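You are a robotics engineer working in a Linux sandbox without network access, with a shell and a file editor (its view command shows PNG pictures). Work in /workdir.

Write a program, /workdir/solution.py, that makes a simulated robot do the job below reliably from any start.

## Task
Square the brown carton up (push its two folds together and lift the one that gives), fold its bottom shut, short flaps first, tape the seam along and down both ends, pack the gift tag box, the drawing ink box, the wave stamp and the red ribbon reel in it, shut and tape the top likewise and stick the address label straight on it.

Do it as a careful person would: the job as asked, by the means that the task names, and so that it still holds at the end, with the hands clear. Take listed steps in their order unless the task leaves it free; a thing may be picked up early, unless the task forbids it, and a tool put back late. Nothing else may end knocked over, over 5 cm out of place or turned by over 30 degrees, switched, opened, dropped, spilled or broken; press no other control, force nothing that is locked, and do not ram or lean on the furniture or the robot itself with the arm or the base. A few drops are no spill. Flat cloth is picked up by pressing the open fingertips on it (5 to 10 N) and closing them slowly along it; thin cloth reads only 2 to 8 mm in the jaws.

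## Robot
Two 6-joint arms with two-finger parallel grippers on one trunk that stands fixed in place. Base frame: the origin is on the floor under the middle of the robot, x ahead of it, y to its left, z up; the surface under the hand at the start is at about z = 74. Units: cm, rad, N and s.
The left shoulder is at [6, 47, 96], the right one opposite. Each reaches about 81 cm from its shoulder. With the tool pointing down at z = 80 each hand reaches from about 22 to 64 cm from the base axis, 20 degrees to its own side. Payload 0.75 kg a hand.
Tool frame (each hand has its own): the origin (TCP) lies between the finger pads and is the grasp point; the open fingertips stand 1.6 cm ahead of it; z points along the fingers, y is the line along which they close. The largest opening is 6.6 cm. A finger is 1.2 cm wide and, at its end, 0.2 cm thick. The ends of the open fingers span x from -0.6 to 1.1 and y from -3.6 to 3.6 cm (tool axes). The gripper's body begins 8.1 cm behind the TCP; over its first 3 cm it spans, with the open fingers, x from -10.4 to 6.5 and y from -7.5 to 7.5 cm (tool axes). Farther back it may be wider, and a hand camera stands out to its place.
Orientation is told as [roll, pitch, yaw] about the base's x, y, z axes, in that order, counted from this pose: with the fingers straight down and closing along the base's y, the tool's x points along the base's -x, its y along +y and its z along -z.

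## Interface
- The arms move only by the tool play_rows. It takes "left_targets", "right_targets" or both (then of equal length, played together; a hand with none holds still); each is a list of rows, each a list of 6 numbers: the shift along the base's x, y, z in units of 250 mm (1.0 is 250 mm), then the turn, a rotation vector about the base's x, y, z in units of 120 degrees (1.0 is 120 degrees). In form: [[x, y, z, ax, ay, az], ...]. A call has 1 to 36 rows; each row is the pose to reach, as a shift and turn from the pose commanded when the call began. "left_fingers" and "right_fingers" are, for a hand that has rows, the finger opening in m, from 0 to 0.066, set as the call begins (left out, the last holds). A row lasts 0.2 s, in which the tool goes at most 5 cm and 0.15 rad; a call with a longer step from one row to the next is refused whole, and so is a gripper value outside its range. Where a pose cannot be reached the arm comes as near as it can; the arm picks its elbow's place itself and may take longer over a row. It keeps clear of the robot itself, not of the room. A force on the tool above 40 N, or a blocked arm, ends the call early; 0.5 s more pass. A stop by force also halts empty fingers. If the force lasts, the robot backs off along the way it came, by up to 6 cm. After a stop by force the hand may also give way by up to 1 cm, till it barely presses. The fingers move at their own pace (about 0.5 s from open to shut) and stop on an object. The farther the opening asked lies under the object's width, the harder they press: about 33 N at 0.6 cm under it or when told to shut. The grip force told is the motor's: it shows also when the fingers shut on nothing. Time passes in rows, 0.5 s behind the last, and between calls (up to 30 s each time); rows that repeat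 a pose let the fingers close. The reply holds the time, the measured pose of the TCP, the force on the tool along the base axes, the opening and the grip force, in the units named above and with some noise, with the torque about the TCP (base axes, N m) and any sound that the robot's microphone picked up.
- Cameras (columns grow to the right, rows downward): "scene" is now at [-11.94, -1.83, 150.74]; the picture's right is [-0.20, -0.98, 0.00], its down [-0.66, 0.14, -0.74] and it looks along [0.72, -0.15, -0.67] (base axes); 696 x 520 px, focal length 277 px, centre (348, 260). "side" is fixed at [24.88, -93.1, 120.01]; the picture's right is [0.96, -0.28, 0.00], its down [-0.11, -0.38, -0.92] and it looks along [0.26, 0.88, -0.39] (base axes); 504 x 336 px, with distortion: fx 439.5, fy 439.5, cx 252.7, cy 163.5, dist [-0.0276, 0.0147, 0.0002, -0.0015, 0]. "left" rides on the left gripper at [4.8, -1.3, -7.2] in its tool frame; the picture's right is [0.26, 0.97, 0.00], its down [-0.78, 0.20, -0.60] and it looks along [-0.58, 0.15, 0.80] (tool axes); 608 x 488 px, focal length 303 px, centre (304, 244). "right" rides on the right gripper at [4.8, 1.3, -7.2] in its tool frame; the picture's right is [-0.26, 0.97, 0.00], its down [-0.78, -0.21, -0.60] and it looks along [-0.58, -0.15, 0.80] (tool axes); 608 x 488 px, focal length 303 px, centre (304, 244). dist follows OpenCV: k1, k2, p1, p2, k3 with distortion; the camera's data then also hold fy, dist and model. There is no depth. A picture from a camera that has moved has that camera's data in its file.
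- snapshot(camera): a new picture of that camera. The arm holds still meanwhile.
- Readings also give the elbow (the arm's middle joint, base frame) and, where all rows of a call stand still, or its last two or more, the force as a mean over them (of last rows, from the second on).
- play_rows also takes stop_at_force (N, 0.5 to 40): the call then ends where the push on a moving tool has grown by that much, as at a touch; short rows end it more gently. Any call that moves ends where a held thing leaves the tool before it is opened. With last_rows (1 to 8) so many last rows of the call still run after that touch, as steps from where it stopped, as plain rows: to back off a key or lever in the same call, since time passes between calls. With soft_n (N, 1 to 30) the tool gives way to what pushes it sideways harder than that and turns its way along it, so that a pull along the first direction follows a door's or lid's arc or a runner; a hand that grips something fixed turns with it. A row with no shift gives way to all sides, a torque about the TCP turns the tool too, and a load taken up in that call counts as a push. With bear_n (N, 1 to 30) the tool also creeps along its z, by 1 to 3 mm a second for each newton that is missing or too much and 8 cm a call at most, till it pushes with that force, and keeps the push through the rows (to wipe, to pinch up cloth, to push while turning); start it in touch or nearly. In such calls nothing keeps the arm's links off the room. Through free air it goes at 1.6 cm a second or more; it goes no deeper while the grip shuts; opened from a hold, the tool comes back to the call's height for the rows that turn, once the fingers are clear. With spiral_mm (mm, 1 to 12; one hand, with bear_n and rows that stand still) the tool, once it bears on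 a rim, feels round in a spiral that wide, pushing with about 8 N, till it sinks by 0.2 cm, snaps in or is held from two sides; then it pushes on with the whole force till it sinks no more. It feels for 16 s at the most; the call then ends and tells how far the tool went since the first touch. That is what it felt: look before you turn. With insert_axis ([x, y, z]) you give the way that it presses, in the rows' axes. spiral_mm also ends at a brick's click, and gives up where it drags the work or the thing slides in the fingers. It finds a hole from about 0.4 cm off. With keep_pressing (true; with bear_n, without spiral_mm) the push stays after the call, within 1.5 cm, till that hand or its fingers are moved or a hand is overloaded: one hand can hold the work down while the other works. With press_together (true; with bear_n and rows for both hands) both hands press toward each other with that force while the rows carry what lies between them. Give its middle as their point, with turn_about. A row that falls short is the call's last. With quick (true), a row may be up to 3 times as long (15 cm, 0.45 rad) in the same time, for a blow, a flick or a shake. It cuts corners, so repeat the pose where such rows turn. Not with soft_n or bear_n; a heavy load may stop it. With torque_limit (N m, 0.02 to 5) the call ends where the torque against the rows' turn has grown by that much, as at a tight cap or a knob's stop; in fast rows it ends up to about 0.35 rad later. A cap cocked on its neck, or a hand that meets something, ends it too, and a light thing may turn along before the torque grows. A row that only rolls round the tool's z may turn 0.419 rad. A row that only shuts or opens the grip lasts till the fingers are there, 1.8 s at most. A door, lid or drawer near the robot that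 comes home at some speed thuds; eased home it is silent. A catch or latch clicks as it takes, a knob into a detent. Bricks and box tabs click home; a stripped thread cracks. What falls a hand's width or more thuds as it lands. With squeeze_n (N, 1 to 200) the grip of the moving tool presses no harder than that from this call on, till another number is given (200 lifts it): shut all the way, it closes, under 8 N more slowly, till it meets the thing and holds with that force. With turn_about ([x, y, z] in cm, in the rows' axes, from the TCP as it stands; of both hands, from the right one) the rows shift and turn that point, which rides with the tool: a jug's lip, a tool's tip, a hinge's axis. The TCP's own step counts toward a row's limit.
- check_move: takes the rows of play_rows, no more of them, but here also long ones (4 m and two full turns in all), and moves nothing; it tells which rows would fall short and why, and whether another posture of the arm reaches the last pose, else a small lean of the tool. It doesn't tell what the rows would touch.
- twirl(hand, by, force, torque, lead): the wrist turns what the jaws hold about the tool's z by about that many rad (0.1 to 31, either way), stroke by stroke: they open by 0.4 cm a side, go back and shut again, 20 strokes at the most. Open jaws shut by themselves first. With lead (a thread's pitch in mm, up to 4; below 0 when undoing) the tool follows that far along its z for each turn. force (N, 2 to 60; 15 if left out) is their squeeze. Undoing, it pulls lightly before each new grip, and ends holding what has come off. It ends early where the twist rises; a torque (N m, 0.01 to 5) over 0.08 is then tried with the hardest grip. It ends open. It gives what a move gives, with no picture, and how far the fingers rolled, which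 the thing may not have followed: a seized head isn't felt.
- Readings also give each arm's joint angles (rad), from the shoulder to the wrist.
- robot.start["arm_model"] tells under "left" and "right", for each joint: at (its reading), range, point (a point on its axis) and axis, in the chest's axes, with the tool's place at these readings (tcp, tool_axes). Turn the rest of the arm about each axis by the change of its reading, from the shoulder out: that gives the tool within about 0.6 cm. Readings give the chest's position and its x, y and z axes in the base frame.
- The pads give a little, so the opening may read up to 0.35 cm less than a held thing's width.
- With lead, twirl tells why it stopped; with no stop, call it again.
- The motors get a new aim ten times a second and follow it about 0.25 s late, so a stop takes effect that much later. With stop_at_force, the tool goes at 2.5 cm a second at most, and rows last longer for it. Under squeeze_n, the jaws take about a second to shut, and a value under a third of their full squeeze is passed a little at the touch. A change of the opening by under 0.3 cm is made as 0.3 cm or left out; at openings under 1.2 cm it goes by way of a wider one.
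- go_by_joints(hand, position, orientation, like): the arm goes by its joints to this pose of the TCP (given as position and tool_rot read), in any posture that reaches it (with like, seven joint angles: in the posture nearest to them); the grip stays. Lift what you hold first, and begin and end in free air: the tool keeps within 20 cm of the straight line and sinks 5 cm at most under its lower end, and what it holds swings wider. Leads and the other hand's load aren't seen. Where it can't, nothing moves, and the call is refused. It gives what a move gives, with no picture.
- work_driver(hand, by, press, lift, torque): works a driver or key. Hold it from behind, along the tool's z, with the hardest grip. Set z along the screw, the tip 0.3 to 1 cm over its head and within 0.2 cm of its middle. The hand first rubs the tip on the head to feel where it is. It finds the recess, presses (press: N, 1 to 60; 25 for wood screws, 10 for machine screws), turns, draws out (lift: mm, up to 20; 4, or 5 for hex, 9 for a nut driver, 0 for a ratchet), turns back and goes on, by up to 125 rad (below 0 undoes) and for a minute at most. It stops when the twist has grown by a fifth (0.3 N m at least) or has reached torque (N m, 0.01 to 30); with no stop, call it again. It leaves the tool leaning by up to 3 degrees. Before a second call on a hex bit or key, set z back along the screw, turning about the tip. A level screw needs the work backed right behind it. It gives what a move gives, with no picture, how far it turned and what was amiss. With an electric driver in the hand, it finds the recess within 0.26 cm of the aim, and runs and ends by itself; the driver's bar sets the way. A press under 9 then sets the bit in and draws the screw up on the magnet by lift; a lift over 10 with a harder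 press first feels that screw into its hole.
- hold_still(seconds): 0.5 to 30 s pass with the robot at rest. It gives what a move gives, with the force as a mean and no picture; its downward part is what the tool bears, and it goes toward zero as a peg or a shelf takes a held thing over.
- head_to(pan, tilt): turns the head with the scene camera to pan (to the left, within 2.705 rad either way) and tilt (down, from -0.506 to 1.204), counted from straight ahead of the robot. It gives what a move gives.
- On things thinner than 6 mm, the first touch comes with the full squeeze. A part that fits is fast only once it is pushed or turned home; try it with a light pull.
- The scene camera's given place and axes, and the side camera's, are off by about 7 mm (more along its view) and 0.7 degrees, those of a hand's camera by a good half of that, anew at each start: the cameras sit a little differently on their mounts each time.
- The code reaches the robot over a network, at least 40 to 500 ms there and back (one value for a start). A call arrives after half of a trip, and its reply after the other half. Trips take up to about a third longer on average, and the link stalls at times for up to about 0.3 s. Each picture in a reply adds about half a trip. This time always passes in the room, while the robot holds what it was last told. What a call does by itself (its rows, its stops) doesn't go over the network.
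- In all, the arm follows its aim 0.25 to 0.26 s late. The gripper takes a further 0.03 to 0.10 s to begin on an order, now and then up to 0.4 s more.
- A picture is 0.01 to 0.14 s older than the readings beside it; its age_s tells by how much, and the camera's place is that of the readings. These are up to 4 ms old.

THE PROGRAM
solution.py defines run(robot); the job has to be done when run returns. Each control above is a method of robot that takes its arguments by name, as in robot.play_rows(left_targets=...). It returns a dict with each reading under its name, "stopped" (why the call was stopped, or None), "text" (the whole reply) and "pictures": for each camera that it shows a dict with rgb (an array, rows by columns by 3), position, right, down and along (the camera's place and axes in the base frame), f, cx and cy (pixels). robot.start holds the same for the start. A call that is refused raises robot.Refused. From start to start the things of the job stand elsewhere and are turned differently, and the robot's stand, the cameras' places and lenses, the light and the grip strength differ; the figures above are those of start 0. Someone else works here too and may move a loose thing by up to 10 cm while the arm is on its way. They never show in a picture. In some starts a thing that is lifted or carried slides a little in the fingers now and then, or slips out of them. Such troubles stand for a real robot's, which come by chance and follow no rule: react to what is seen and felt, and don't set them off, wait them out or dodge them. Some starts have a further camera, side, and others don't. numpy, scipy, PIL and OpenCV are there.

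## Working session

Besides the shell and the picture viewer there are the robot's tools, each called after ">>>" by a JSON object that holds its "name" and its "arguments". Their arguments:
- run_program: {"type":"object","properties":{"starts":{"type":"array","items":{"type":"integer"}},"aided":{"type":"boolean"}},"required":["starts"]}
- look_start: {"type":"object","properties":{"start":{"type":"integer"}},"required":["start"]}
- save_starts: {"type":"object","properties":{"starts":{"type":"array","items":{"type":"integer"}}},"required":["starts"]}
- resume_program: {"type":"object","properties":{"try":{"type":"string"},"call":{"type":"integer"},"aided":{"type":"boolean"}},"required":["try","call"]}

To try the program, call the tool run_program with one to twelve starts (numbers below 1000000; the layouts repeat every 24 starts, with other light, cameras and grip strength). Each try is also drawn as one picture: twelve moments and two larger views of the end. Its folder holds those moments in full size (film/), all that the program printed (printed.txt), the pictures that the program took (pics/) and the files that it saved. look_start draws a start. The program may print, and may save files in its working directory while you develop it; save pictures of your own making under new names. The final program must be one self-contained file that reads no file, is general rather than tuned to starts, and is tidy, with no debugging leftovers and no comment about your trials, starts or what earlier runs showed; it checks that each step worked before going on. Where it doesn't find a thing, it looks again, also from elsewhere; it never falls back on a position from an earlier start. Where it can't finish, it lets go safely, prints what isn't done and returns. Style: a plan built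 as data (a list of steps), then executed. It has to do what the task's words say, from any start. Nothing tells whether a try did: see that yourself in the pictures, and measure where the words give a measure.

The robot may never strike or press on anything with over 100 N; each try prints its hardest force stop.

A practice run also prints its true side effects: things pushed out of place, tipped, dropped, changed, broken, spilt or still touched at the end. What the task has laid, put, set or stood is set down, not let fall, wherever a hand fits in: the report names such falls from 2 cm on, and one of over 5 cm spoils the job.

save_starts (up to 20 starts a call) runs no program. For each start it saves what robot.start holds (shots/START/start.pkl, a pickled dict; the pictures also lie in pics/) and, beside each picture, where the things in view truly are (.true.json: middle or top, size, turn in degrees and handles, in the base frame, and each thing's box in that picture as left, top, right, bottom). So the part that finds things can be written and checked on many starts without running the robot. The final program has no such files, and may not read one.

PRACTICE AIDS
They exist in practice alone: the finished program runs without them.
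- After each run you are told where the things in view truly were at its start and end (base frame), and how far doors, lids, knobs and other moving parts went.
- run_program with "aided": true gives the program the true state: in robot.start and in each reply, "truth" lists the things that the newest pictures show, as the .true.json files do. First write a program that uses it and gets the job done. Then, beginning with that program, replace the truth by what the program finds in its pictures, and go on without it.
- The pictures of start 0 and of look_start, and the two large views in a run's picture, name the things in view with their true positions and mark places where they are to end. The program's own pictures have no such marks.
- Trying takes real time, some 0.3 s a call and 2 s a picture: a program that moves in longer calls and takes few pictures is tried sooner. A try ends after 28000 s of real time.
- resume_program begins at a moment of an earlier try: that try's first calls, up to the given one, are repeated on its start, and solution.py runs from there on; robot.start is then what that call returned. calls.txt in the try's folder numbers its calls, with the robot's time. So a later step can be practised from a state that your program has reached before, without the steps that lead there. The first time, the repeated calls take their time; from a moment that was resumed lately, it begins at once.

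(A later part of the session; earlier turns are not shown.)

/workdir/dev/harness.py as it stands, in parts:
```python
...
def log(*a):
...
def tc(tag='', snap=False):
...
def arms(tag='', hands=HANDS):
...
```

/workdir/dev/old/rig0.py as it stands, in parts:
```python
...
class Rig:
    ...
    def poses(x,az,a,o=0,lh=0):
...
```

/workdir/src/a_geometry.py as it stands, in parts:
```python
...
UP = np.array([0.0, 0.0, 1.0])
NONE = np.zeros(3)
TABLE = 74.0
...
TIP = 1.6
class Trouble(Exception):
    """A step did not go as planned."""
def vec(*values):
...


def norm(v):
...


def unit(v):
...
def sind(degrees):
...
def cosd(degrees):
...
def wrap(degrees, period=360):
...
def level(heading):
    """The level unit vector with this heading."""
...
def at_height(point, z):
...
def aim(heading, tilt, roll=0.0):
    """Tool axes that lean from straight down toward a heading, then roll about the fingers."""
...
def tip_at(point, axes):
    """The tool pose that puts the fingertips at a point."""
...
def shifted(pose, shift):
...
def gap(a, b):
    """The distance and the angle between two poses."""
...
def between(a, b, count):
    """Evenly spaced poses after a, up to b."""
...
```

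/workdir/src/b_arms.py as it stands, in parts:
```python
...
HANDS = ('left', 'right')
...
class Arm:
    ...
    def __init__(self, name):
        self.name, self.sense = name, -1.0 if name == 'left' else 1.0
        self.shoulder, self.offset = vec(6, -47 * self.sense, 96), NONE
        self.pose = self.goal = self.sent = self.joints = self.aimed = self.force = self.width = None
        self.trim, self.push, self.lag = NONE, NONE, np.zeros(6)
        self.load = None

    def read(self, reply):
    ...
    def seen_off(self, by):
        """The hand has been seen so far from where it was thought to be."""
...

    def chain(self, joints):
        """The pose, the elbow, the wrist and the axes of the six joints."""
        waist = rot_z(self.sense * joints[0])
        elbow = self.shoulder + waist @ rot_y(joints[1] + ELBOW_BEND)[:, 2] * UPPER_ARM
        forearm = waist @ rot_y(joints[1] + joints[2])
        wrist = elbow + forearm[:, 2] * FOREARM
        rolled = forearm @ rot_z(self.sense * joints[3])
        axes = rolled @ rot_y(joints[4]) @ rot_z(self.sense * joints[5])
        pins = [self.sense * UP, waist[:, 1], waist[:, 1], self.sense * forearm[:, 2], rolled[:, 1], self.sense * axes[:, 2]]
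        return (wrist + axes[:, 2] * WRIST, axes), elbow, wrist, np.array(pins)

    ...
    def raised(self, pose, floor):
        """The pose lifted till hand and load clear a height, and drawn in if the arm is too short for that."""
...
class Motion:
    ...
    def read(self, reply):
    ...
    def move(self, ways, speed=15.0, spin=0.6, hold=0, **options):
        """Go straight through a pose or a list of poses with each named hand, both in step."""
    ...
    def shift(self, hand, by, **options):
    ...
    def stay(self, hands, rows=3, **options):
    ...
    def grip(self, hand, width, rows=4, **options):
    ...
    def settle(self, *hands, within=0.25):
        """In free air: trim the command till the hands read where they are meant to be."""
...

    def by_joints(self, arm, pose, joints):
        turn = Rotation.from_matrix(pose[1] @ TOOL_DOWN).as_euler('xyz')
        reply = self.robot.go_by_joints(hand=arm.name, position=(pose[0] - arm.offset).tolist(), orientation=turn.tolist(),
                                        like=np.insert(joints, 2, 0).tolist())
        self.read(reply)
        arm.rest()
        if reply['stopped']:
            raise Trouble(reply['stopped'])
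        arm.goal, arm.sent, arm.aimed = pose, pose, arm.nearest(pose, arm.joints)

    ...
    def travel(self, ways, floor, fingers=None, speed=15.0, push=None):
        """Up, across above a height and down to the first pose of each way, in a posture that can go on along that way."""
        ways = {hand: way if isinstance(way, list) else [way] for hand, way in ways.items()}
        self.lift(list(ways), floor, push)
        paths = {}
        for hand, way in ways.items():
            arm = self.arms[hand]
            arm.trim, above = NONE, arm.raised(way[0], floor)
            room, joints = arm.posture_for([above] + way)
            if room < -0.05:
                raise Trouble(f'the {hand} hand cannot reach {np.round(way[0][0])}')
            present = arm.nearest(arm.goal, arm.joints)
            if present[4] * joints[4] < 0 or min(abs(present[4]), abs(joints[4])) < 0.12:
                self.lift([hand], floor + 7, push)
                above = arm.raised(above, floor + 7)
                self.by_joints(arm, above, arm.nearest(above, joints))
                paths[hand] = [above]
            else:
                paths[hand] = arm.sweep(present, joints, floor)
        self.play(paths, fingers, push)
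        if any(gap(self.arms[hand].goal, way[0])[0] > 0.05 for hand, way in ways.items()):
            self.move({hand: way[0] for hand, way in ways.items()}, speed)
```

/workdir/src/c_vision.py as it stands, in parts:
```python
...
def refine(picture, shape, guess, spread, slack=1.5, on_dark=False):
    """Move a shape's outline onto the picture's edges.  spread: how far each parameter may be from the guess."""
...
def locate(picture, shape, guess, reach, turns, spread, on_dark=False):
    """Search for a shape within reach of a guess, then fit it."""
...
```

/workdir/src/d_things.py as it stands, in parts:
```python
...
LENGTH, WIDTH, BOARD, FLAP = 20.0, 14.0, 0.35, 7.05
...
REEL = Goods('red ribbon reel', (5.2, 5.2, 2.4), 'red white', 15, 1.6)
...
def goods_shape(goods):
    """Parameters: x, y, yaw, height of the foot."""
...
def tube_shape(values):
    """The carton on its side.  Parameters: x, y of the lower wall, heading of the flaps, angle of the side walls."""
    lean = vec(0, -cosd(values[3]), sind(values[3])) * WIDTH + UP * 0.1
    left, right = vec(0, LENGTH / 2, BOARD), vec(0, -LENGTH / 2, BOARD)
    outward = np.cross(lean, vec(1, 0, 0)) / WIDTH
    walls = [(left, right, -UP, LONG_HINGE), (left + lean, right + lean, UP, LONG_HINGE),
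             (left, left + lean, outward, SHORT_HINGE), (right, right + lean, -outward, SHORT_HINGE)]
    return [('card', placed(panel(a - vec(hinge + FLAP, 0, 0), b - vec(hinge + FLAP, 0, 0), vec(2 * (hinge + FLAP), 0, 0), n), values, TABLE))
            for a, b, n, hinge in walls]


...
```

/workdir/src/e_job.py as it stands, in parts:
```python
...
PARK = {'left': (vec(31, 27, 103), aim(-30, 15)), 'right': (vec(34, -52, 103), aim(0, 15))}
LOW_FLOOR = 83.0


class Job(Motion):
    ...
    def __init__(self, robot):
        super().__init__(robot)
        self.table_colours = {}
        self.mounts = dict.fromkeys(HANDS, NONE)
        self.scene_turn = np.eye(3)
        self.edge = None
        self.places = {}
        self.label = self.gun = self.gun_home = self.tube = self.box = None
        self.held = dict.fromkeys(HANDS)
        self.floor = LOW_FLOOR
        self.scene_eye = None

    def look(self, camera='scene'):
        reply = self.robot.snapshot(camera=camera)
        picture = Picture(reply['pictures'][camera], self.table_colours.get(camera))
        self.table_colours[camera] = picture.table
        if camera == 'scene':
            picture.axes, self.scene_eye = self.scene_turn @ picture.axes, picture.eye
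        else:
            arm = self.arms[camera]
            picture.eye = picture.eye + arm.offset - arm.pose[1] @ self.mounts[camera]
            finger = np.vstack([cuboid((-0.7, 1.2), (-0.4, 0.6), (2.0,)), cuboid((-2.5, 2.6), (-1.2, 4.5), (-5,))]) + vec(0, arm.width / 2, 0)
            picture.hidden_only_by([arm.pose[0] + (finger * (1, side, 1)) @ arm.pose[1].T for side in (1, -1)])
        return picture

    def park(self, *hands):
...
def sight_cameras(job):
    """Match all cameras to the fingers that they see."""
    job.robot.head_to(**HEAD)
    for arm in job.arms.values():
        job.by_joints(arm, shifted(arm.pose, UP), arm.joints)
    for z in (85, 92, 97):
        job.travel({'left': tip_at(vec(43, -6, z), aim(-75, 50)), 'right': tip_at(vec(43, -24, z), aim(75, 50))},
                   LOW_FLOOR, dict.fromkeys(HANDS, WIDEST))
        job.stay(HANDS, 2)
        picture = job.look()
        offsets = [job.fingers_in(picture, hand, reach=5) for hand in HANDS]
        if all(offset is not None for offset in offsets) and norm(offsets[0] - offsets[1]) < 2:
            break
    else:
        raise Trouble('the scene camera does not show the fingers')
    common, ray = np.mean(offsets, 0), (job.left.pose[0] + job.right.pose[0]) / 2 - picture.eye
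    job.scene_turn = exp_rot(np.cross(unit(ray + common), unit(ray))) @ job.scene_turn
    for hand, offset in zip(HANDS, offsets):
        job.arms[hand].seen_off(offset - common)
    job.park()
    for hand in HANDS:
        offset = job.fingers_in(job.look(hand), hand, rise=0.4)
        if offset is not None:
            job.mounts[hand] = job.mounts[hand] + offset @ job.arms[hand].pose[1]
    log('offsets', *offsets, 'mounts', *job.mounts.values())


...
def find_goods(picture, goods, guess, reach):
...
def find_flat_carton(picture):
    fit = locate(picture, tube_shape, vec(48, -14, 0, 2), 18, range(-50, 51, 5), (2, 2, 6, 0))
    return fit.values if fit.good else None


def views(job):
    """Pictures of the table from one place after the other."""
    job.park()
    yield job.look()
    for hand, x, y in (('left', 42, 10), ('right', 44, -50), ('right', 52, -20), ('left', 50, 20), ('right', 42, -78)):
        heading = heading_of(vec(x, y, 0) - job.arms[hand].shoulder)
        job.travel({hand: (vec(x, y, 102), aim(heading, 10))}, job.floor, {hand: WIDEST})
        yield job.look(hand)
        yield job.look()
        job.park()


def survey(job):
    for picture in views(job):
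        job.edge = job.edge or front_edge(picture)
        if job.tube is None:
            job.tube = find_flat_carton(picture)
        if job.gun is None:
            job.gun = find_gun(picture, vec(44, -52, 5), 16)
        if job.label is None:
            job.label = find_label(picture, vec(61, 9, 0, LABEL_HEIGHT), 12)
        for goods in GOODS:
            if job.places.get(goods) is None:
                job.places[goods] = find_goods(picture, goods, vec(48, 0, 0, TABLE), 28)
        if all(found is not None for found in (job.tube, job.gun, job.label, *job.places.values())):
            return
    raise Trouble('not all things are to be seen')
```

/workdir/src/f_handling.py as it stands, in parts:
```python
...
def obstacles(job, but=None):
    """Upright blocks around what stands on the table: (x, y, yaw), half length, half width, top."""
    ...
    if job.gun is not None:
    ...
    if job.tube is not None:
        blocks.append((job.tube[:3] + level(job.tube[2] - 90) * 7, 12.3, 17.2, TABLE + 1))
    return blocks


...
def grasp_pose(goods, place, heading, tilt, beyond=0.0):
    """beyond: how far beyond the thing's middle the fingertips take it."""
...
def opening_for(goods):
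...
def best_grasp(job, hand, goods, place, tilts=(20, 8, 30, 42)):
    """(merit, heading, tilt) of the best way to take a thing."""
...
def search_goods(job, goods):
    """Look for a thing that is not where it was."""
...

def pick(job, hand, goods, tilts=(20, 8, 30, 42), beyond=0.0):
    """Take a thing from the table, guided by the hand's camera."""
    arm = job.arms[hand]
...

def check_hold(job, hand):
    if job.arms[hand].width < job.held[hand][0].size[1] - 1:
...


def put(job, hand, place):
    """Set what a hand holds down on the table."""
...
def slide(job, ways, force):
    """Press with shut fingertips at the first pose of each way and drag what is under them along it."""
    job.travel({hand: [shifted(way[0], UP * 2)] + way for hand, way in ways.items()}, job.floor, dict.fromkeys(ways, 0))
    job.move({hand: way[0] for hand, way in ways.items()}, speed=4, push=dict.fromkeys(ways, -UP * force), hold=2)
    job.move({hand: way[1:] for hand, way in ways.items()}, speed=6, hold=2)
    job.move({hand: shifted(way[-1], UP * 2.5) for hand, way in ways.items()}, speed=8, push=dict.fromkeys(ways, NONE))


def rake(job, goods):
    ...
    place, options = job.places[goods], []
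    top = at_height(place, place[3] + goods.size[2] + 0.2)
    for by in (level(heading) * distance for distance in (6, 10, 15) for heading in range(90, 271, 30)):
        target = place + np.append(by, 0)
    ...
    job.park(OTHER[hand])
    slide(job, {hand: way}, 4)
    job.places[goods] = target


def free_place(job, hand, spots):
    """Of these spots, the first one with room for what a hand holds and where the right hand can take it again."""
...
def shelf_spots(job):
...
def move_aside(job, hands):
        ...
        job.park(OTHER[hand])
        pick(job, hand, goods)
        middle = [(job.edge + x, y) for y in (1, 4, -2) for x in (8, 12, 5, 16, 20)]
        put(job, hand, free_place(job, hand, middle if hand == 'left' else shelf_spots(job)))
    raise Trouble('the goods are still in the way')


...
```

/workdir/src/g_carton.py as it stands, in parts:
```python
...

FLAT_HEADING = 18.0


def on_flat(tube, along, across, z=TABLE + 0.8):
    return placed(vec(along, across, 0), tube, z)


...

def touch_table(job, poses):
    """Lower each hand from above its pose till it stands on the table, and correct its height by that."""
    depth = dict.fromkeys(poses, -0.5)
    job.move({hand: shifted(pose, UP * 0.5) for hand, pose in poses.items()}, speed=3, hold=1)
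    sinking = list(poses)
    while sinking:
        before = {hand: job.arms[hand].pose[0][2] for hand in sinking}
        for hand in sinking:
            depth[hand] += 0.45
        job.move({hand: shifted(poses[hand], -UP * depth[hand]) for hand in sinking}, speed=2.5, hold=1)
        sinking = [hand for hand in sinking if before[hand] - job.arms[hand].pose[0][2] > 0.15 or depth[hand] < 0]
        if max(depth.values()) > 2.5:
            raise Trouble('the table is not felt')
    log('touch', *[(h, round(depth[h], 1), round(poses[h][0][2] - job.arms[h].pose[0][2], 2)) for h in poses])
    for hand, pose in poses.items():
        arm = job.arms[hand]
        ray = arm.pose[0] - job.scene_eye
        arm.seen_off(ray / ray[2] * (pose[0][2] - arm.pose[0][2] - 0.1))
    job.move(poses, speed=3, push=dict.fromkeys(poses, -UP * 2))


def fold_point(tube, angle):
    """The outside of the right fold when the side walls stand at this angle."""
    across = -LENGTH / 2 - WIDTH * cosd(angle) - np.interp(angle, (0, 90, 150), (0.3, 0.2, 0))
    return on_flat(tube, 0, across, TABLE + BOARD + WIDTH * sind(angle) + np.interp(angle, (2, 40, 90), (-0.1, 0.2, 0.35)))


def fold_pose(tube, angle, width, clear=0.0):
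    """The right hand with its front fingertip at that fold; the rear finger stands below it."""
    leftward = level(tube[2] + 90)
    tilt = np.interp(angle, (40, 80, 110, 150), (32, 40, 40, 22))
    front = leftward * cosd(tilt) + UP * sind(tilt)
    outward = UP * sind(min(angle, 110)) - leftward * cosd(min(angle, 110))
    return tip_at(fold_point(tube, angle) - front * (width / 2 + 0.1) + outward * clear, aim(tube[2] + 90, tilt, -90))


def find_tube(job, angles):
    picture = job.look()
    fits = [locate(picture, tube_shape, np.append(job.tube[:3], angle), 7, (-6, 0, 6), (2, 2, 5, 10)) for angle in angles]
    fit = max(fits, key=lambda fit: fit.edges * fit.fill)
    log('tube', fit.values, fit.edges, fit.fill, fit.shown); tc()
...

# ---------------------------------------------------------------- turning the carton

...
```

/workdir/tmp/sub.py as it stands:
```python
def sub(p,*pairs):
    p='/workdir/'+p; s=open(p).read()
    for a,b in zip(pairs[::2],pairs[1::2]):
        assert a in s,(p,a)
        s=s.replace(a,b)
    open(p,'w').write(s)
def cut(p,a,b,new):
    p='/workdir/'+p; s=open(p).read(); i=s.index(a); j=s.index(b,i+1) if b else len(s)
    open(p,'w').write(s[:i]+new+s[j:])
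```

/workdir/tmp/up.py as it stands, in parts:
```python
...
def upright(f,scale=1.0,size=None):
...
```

View /workdir/tmp/m.png

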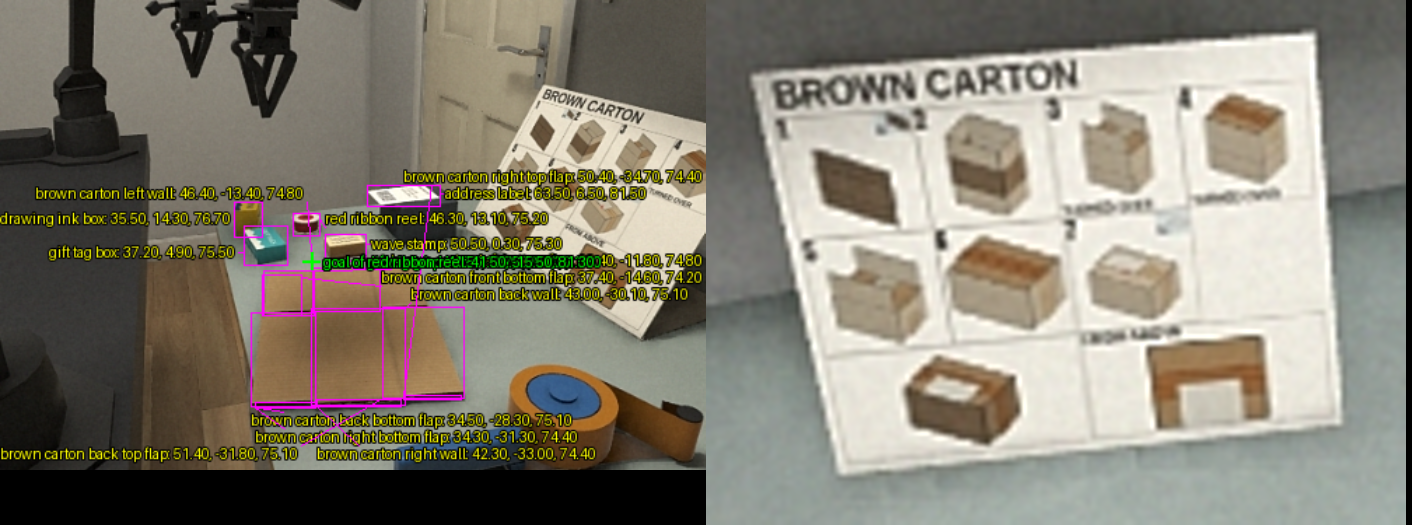

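```bash
cd /workdir; python3 - <<'E'
exec(open('tmp/sub.py').read())
# ---- motion
sub('src/b_arms.py',
"        self.trim, self.push, self.lag = NONE, NONE, np.zeros(6)\n",
"        self.trim, self.push, self.local, self.lag = NONE, NONE, NONE, np.zeros(6)\n",
'''    def chain(self, joints):''','''    def seen_off_here(self, by):
        """The same, but only till the hand travels elsewhere."""
        self.seen_off(by)
        self.local = self.local + by

    def chain(self, joints):''',
"            arm.trim, above = NONE, arm.raised(way[0], floor)\n","            arm.seen_off_here(-arm.local)\n            arm.trim, above = NONE, arm.raised(way[0], floor)\n",
'''    def by_joints(self''','''    def descend(self, hand, pose, speed=7.0):
        """Go down to a pose, gently over the last part; False, and up again, if something is in the way."""
        arm = self.arms[hand]
        first = arm.goal
        stages = between(first, pose, math.ceil(gap(first, pose)[0] / 1.2))
        for stage in stages:
            self.move({hand: stage}, speed)
            if arm.pose[0][2] - stage[0][2] > 0.85:
                self.move({hand: first})
                return False
        return True

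    def feel(self, poses):
        """Lower each hand from above its pose in small steps till it sinks no more; returns how far above the pose it is then."""
        depth = dict.fromkeys(poses, -0.9)
        self.move({hand: shifted(pose, UP * 0.9) for hand, pose in poses.items()}, speed=4, hold=1)
        sinking = list(poses)
        while sinking:
            before = {hand: self.arms[hand].pose[0][2] for hand in sinking}
            for hand in sinking:
                depth[hand] += 0.45
            self.move({hand: shifted(poses[hand], -UP * depth[hand]) for hand in sinking}, speed=2.5, hold=1)
            sinking = [hand for hand in sinking if before[hand] - self.arms[hand].pose[0][2] > 0.15
                       or self.arms[hand].pose[0][2] - self.arms[hand].goal[0][2] < 0.1]
            if max(depth.values()) > 2.6:
                raise Trouble('nothing is felt under the fingers')
        log('felt', *[f'{h} {depth[h]:.1f} {self.arms[h].pose[0][2] - poses[h][0][2]:.2f}' for h in poses])
        return {hand: self.arms[hand].pose[0][2] - pose[0][2] for hand, pose in poses.items()}

    def press(self, poses, force):
        """Feel for what lies under each hand at its pose and press on it."""
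        heights = self.feel(poses)
        for hand, height in heights.items():
            self.arms[hand].seen_off_here(-UP * height)
        self.move(poses, speed=3, hold=1, push=dict.fromkeys(poses, -UP * force))
        return heights

    def by_joints(self''')
# ---- things
sub('src/d_things.py','''    """The carton on its side.  Parameters: x, y of the lower wall, heading of the flaps, angle of the side walls."""''',
'''    """The carton on its side.  Parameters: x, y of the lower wall, heading of the flaps, angle of the side walls, height."""''',
"vec(2 * (hinge + FLAP), 0, 0), n), values, TABLE))","vec(2 * (hinge + FLAP), 0, 0), n), values, values[4]))")
sub('src/e_job.py',"self.scene_turn = np.eye(3)","self.scene_turn, self.scene_shift = np.eye(3), NONE",
"picture.axes, self.scene_eye = self.scene_turn @ picture.axes, picture.eye","picture.axes, picture.eye = self.scene_turn @ picture.axes, picture.eye + self.scene_shift\n            self.scene_eye = picture.eye",
"vec(48, -14, 0, 2), 18, range(-50, 51, 5), (2, 2, 6, 0))","vec(48, -14, 0, 2, TABLE), 18, range(-50, 51, 5), (2, 2, 6, 0, 0))",
"LOW_FLOOR = 83.0\n","LOW_FLOOR = 83.0\nSIGHTING_SPOT = vec(43, -15, 85)\n",
"    for z in (85, 92, 97):\n        job.travel({'left': tip_at(vec(43, -6, z), aim(-75, 50)), 'right': tip_at(vec(43, -24, z), aim(75, 50))},\n",
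"    for rise in (0, 7, 12):\n        job.travel({'left': tip_at(SIGHTING_SPOT + vec(0, 9, rise), aim(-75, 50)), 'right': tip_at(SIGHTING_SPOT + vec(0, -9, rise), aim(75, 50))},\n",
"def views(job):",'''def gauge_distance(job):
    """Correct how far off the scene camera is by how large the flat carton looks."""
    picture = job.look()
    flat = find_flat_carton(picture)
    if flat is not None:
        fit = refine(picture, tube_shape, flat, (2, 2, 5, 0, 3))
        ray = picture.eye - SIGHTING_SPOT
        job.scene_shift = job.scene_shift + ray / ray[2] * np.clip(TABLE - fit.values[4], -3, 3) * fit.good
        log('distance', job.scene_shift, fit.edges)


def views(job):''',
"def survey(job):\n","def survey(job):\n    gauge_distance(job)\n")
# ---- handling
cut('src/f_handling.py',"def pick(","def check_hold",'''def close_in(job, hand, goods, heading, tilt, beyond):
    """Bring the open fingers around a thing by the hand's camera; returns the heading, or None if the thing is elsewhere."""
    planned = job.places[goods]
    for reach in (13, 3):
        place = find_goods(job.look(hand), goods, job.places[goods], reach)
        if place is None: log('lost', goods.name, reach)
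        if place is None and reach > 3:
            search_goods(job, goods)
            return None
        if place is None:
            break
        job.places[goods] = np.append(place[:3], TABLE)
        turn = 0 if goods is REEL else wrap(place[2] - heading, goods.period)
        log(goods.name, hand, round(heading), tilt, 'moved', place[:2] - planned[:2], round(turn), 'z', place[3] - 74)
        if norm(place[:2] - planned[:2]) > 4 or abs(turn) > 20:
            return None
        heading, place[3] = heading + turn, TABLE + np.clip(place[3] - TABLE, -0.4, 0.6)
        pose = grasp_pose(goods, place, heading, tilt, beyond)
        job.move({hand: shifted(pose, UP * (goods.depth + 1.3))}, speed=8)
        job.settle(hand, within=0.15)
    return heading if job.descend(hand, pose) else None


def pick(job, hand, goods, tilts=(20, 8, 30, 42), beyond=0.0):
    """Take a thing from the table; False if this hand cannot get at it."""
    arm = job.arms[hand]
    if job.places[goods] is None:
        search_goods(job, goods)
    for _ in range(5):
        worth, heading, tilt = best_grasp(job, hand, goods, job.places[goods], tilts)
        if worth < -1:
            return False
        pose = grasp_pose(goods, job.places[goods], heading, tilt, beyond)
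        job.travel({hand: [shifted(pose, UP * 9 - level(heading) * (6 - tilt / 10)), pose]}, job.floor, {hand: opening_for(goods)})
        heading = close_in(job, hand, goods, heading, tilt, beyond)
        if heading is None:
            continue
        job.grip(hand, 0, 6, squeeze_n=16)
        log('   width', arm.width)
        if abs(arm.width - goods.size[1] + 0.15) > 0.5:
            raise Trouble(f'the {goods.name} is not rightly in the fingers ({arm.width} cm)')
        corners = goods_shape(goods)(vec(*job.places[goods][:2], heading, TABLE))[0][1]
        arm.load = (corners - arm.pose[0]) @ arm.pose[1]
        job.held[hand], job.places[goods] = (goods, tilt, beyond), None
        job.shift(hand, UP * 2.5, speed=6)
        return True
    raise Trouble(f'the {goods.name} does not stay where it is seen')


''')
sub('src/f_handling.py',"    job.move({hand: way[0] for hand, way in ways.items()}, speed=4, push=dict.fromkeys(ways, -UP * force), hold=2)\n",
"    job.press({hand: way[0] for hand, way in ways.items()}, force)\n",
"place[3] + goods.size[2] + 0.2)\n    for by","place[3] + goods.size[2] + 0.5)\n    for by",
"slide(job, {hand: way}, 4)","slide(job, {hand: way}, 6)",
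'''        pick(job, hand, goods)
        middle = [(job.edge + x, y) for y in (1, 4, -2) for x in (8, 12, 5, 16, 20)]
        put(job, hand, free_place(job, hand, middle if hand == 'left' else shelf_spots(job)))
''','''        if pick(job, hand, goods):
            middle = [(job.edge + x, y) for y in (1, 4, -2) for x in (8, 12, 5, 16, 20)]
            put(job, hand, free_place(job, hand, middle if hand == 'left' else shelf_spots(job)))
''')
# ---- squaring
sub('src/g_carton.py',"def on_flat(tube, along, across, z=TABLE + 0.8):","def on_flat(tube, along, across, z=TABLE + 1.6):")
cut('src/g_carton.py',"def touch_table","# ---------------------------------------------------------------- turning",'''def touch_table(job, poses):
    """Stand each hand on the table at its pose, and correct its height by that."""
    for hand, height in job.feel(poses).items():
        ray = job.arms[hand].pose[0] - job.scene_eye
        job.arms[hand].seen_off(ray / ray[2] * (-height - 0.1))
    job.move(poses, speed=3, push=dict.fromkeys(poses, -UP * 2))


def fold_point(tube, angle):
    """The outside of the upper right fold when the side walls stand at this angle."""
    across = -LENGTH / 2 - WIDTH * cosd(angle) - np.interp(angle, (0, 90, 150), (0.3, 0.2, 0))
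    return on_flat(tube, 0, across, TABLE + BOARD + WIDTH * sind(angle) + np.interp(angle, (2, 40, 90), (-0.1, 0.2, 0.35)))


def right_hand_at(tube, point, tilt, width):
    """The right hand leaning to the left, with its front fingertip at a point and the other one behind and below it."""
    front = level(tube[2] + 90) * cosd(tilt) + UP * sind(tilt)
    return tip_at(point - front * (width / 2 + 0.1), aim(tube[2] + 90, tilt, -90))


def astride(tube, angle, back=0.0, above=0.0):
    """The right hand with one fingertip on the top wall and the other finger against the fold."""
    tilt = np.interp(angle, (90, 150), (42, 22))
    overlap = ASTRIDE * (cosd(tilt) + sind(tilt) / math.tan(math.radians(max(angle, 90 - tilt))))
    point = at_height(fold_point(tube, angle), TABLE + 2 * BOARD + WIDTH * sind(angle) + above)
    return right_hand_at(tube, point + level(tube[2] + 90) * (overlap - back), tilt, ASTRIDE)


def left_stop(tube, tilt, back=0.0):
    """The left fingertips on the table at the lower left fold."""
    return tip_at(on_flat(tube, 0, LENGTH / 2 + 0.4 + back, TABLE + 0.1), aim(tube[2] - 90, tilt, -90))


def find_tube(job):
    job.park()
    picture = job.look()
    fits = [locate(picture, tube_shape, vec(*job.tube[:3], angle, TABLE), 11, range(-24, 25, 8), (2, 2, 5, 12, 0)) for angle in (2, 25, 55, 85)]
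    fit = max(fits, key=lambda fit: fit.edges * fit.fill)
    log('tube', fit.values, fit.edges, fit.fill, fit.shown); tc()
    if not fit.good:
        raise Trouble('the carton is not to be seen')
    job.tube = fit.values
    job.floor = max(LOW_FLOOR, TABLE + WIDTH * sind(min(job.tube[3], 90)) + 4)
    return job.tube[3]


def lift_fold(job):
    """Push the two folds of the flat carton together and lift the right one, till it stays somewhat open."""
    tube = job.tube
    leftward, stop = level(tube[2] + 90), left_stop(tube, 31)
    first = right_hand_at(tube, fold_point(tube, 2), 32, 1.3)
    first = shifted(first, UP * (TABLE + TIP * cosd(32) + 0.85 * sind(32) - first[0][2]))
    outside = {'left': left_stop(tube, 31, 1.7), 'right': shifted(first, -leftward * 1.7)}
    job.travel({'left': [shifted(outside['left'], UP * 2), stop, left_stop(tube, 43)],
                'right': [shifted(outside['right'], UP * 2)] + [astride(tube, angle) for angle in (10, 60, 110, 150)]},
               LOW_FLOOR, {'left': 0, 'right': 1.3})
    job.settle(*HANDS, within=0.4)
    touch_table(job, outside)
    job.move({'left': stop, 'right': first}, speed=2, hold=1, push={'left': -leftward * 3 - UP * 2, 'right': leftward * 3 - UP})
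    job.stay(HANDS, 6, push={'left': -leftward * 17 - UP * 2, 'right': leftward * 17})
    job.floor = TABLE + WIDTH + 4
    for angle, force, speed in ((7, 17, 2), (14, 13, 2.5), (25, 11, 3), (40, 9, 4), (55, 7, 4), (68, 6, 4), (45, 2, 6)):
        push = unit(stop[0] - fold_point(tube, angle)) * force
        job.move({'left': stop, 'right': right_hand_at(tube, fold_point(tube, angle), 32, 1.3)}, speed=speed, hold=1,
                 push={'left': -at_height(push, 0) - UP * 2, 'right': push})
    job.move({'right': right_hand_at(tube, fold_point(tube, 20) - leftward * 2, 32, 1.3)}, speed=6, push={'right': NONE})
    job.move({'right': astride(tube, 20, 6.5, 5)}, fingers={'right': ASTRIDE})
    fit = refine(job.look(), tube_shape, vec(*tube[:3], 20, TABLE), (0.7, 0.7, 3, 12, 0), slack=2.5)
    log('lifted', fit.values, fit.edges); tc()
    if not fit.good or fit.values[3] < 10:
        raise Trouble('the fold has not lifted')
    job.tube = fit.values


def push_open(job):
    """With the left hand as a stop and the right one astride the fold, push the side walls upright."""
    tube = job.tube
    leftward, stop, first = level(tube[2] + 90), left_stop(tube, 43), max(tube[3] - 5, 12)
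    if job.left.goal[0][2] > TABLE + 4:
        job.travel({'left': [shifted(left_stop(tube, 43, 1.7), UP * 2), stop],
                    'right': [astride(tube, first, 2, 4)] + [astride(tube, angle) for angle in (first, 60, 110, 150)]},
                   job.floor, {'left': 0, 'right': ASTRIDE})
        touch_table(job, {'left': left_stop(tube, 43, 1.7)})
    job.move({'left': stop, 'right': astride(tube, first, 2, 4)}, speed=6, push={'left': -UP * 2})
    job.move({'right': astride(tube, first, 2)}, speed=5)
    job.floor = TABLE + WIDTH + 4
    for angle in np.linspace(first, 86, math.ceil((86 - first) / 15) + 1):
        force = np.interp(angle, (20, 60), (7, 4))
        job.move({'left': stop, 'right': astride(tube, angle)}, speed=4,
                 push={'left': -leftward * force - UP * 2, 'right': leftward * force - UP * np.interp(angle, (30, 86), (1, 8))})
        arms(f'{angle:.0f}')
    tc(snap=True)
    job.right.trim = job.right.trim + UP * np.clip(job.right.pose[0][2] - job.right.goal[0][2], -0.6, 0.6)
    job.stay(HANDS, 2, push={'left': NONE, 'right': leftward * 3 - UP * 10})
    job.move({'left': [shifted(stop, leftward + UP * 0.7), shifted(stop, leftward * 14 + UP * 12)]}, speed=12)
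    arms('left off'); tc(snap=True)


def bend(job, angle, farthest):
    """With the right hand on its top, bend the carton past square and let it spring back."""
    tube = job.tube
    for stage in np.linspace(angle, farthest, 6)[1:]:
        push = level(tube[2] + 90) * np.interp(stage, (80, 90, 115), (0, 2.5, 0)) - UP * np.interp(abs(stage - 90), (10, 45), (9, 2))
        job.move({'right': astride(tube, stage)}, speed=5, push={'right': push})
    job.stay(['right'], 4)
    arms('over', ['right']); tc(snap=True)
    job.move({'right': [astride(tube, farthest + (85 - farthest) * share, 1.5 * share, 3 * share) for share in np.linspace(0.2, 1, 5)]},
             speed=7, push={'right': NONE})


def square_carton(job):
    spring = 52.0
    angle = find_tube(job)
    for _ in range(7):
        if 87.5 < angle < 95:
            return
        if angle < 10:
            lift_fold(job)
        farthest = 91 + spring if angle < 91 else 91 - spring
        if angle < 70:
            push_open(job)
        else:
            way = [astride(job.tube, angle, 0.8, above) for above in (3, 0)] + [astride(job.tube, farthest)]
            job.travel({'right': way}, job.floor, {'right': ASTRIDE})
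            job.settle('right')
            job.press({'right': way[1]}, 9)
        bend(job, max(angle, 86), farthest)
        angle = find_tube(job)
        if 70 < angle and farthest > 91:
            spring = min(72, spring + (91 - angle) / 0.8)
    raise Trouble('the carton does not stay square')


''')
sub('src/g_carton.py',"FLAT_HEADING = 18.0\n","FLAT_HEADING = 18.0\nASTRIDE = 3.0\n")
sub('src/f_handling.py',"        blocks.append((job.tube[:3]","        blocks.append((job.tube[:3]")
E
grep -n "tube\[" src/*.py | grep -v g_carton; sed -n '/^# -* turning/,$p' src/g_carton.py | head -5
```

```text
src/f_handling.py:24:        blocks.append((job.tube[:3] + level(job.tube[2] - 90) * 7, 12.3, 17.2, TABLE + 1))
# ---------------------------------------------------------------- turning the carton

ON_FLAPS, ON_BOTTOM, HALF_HEIGHT = TABLE + 12.1, TABLE + 5.25, 5.25
```

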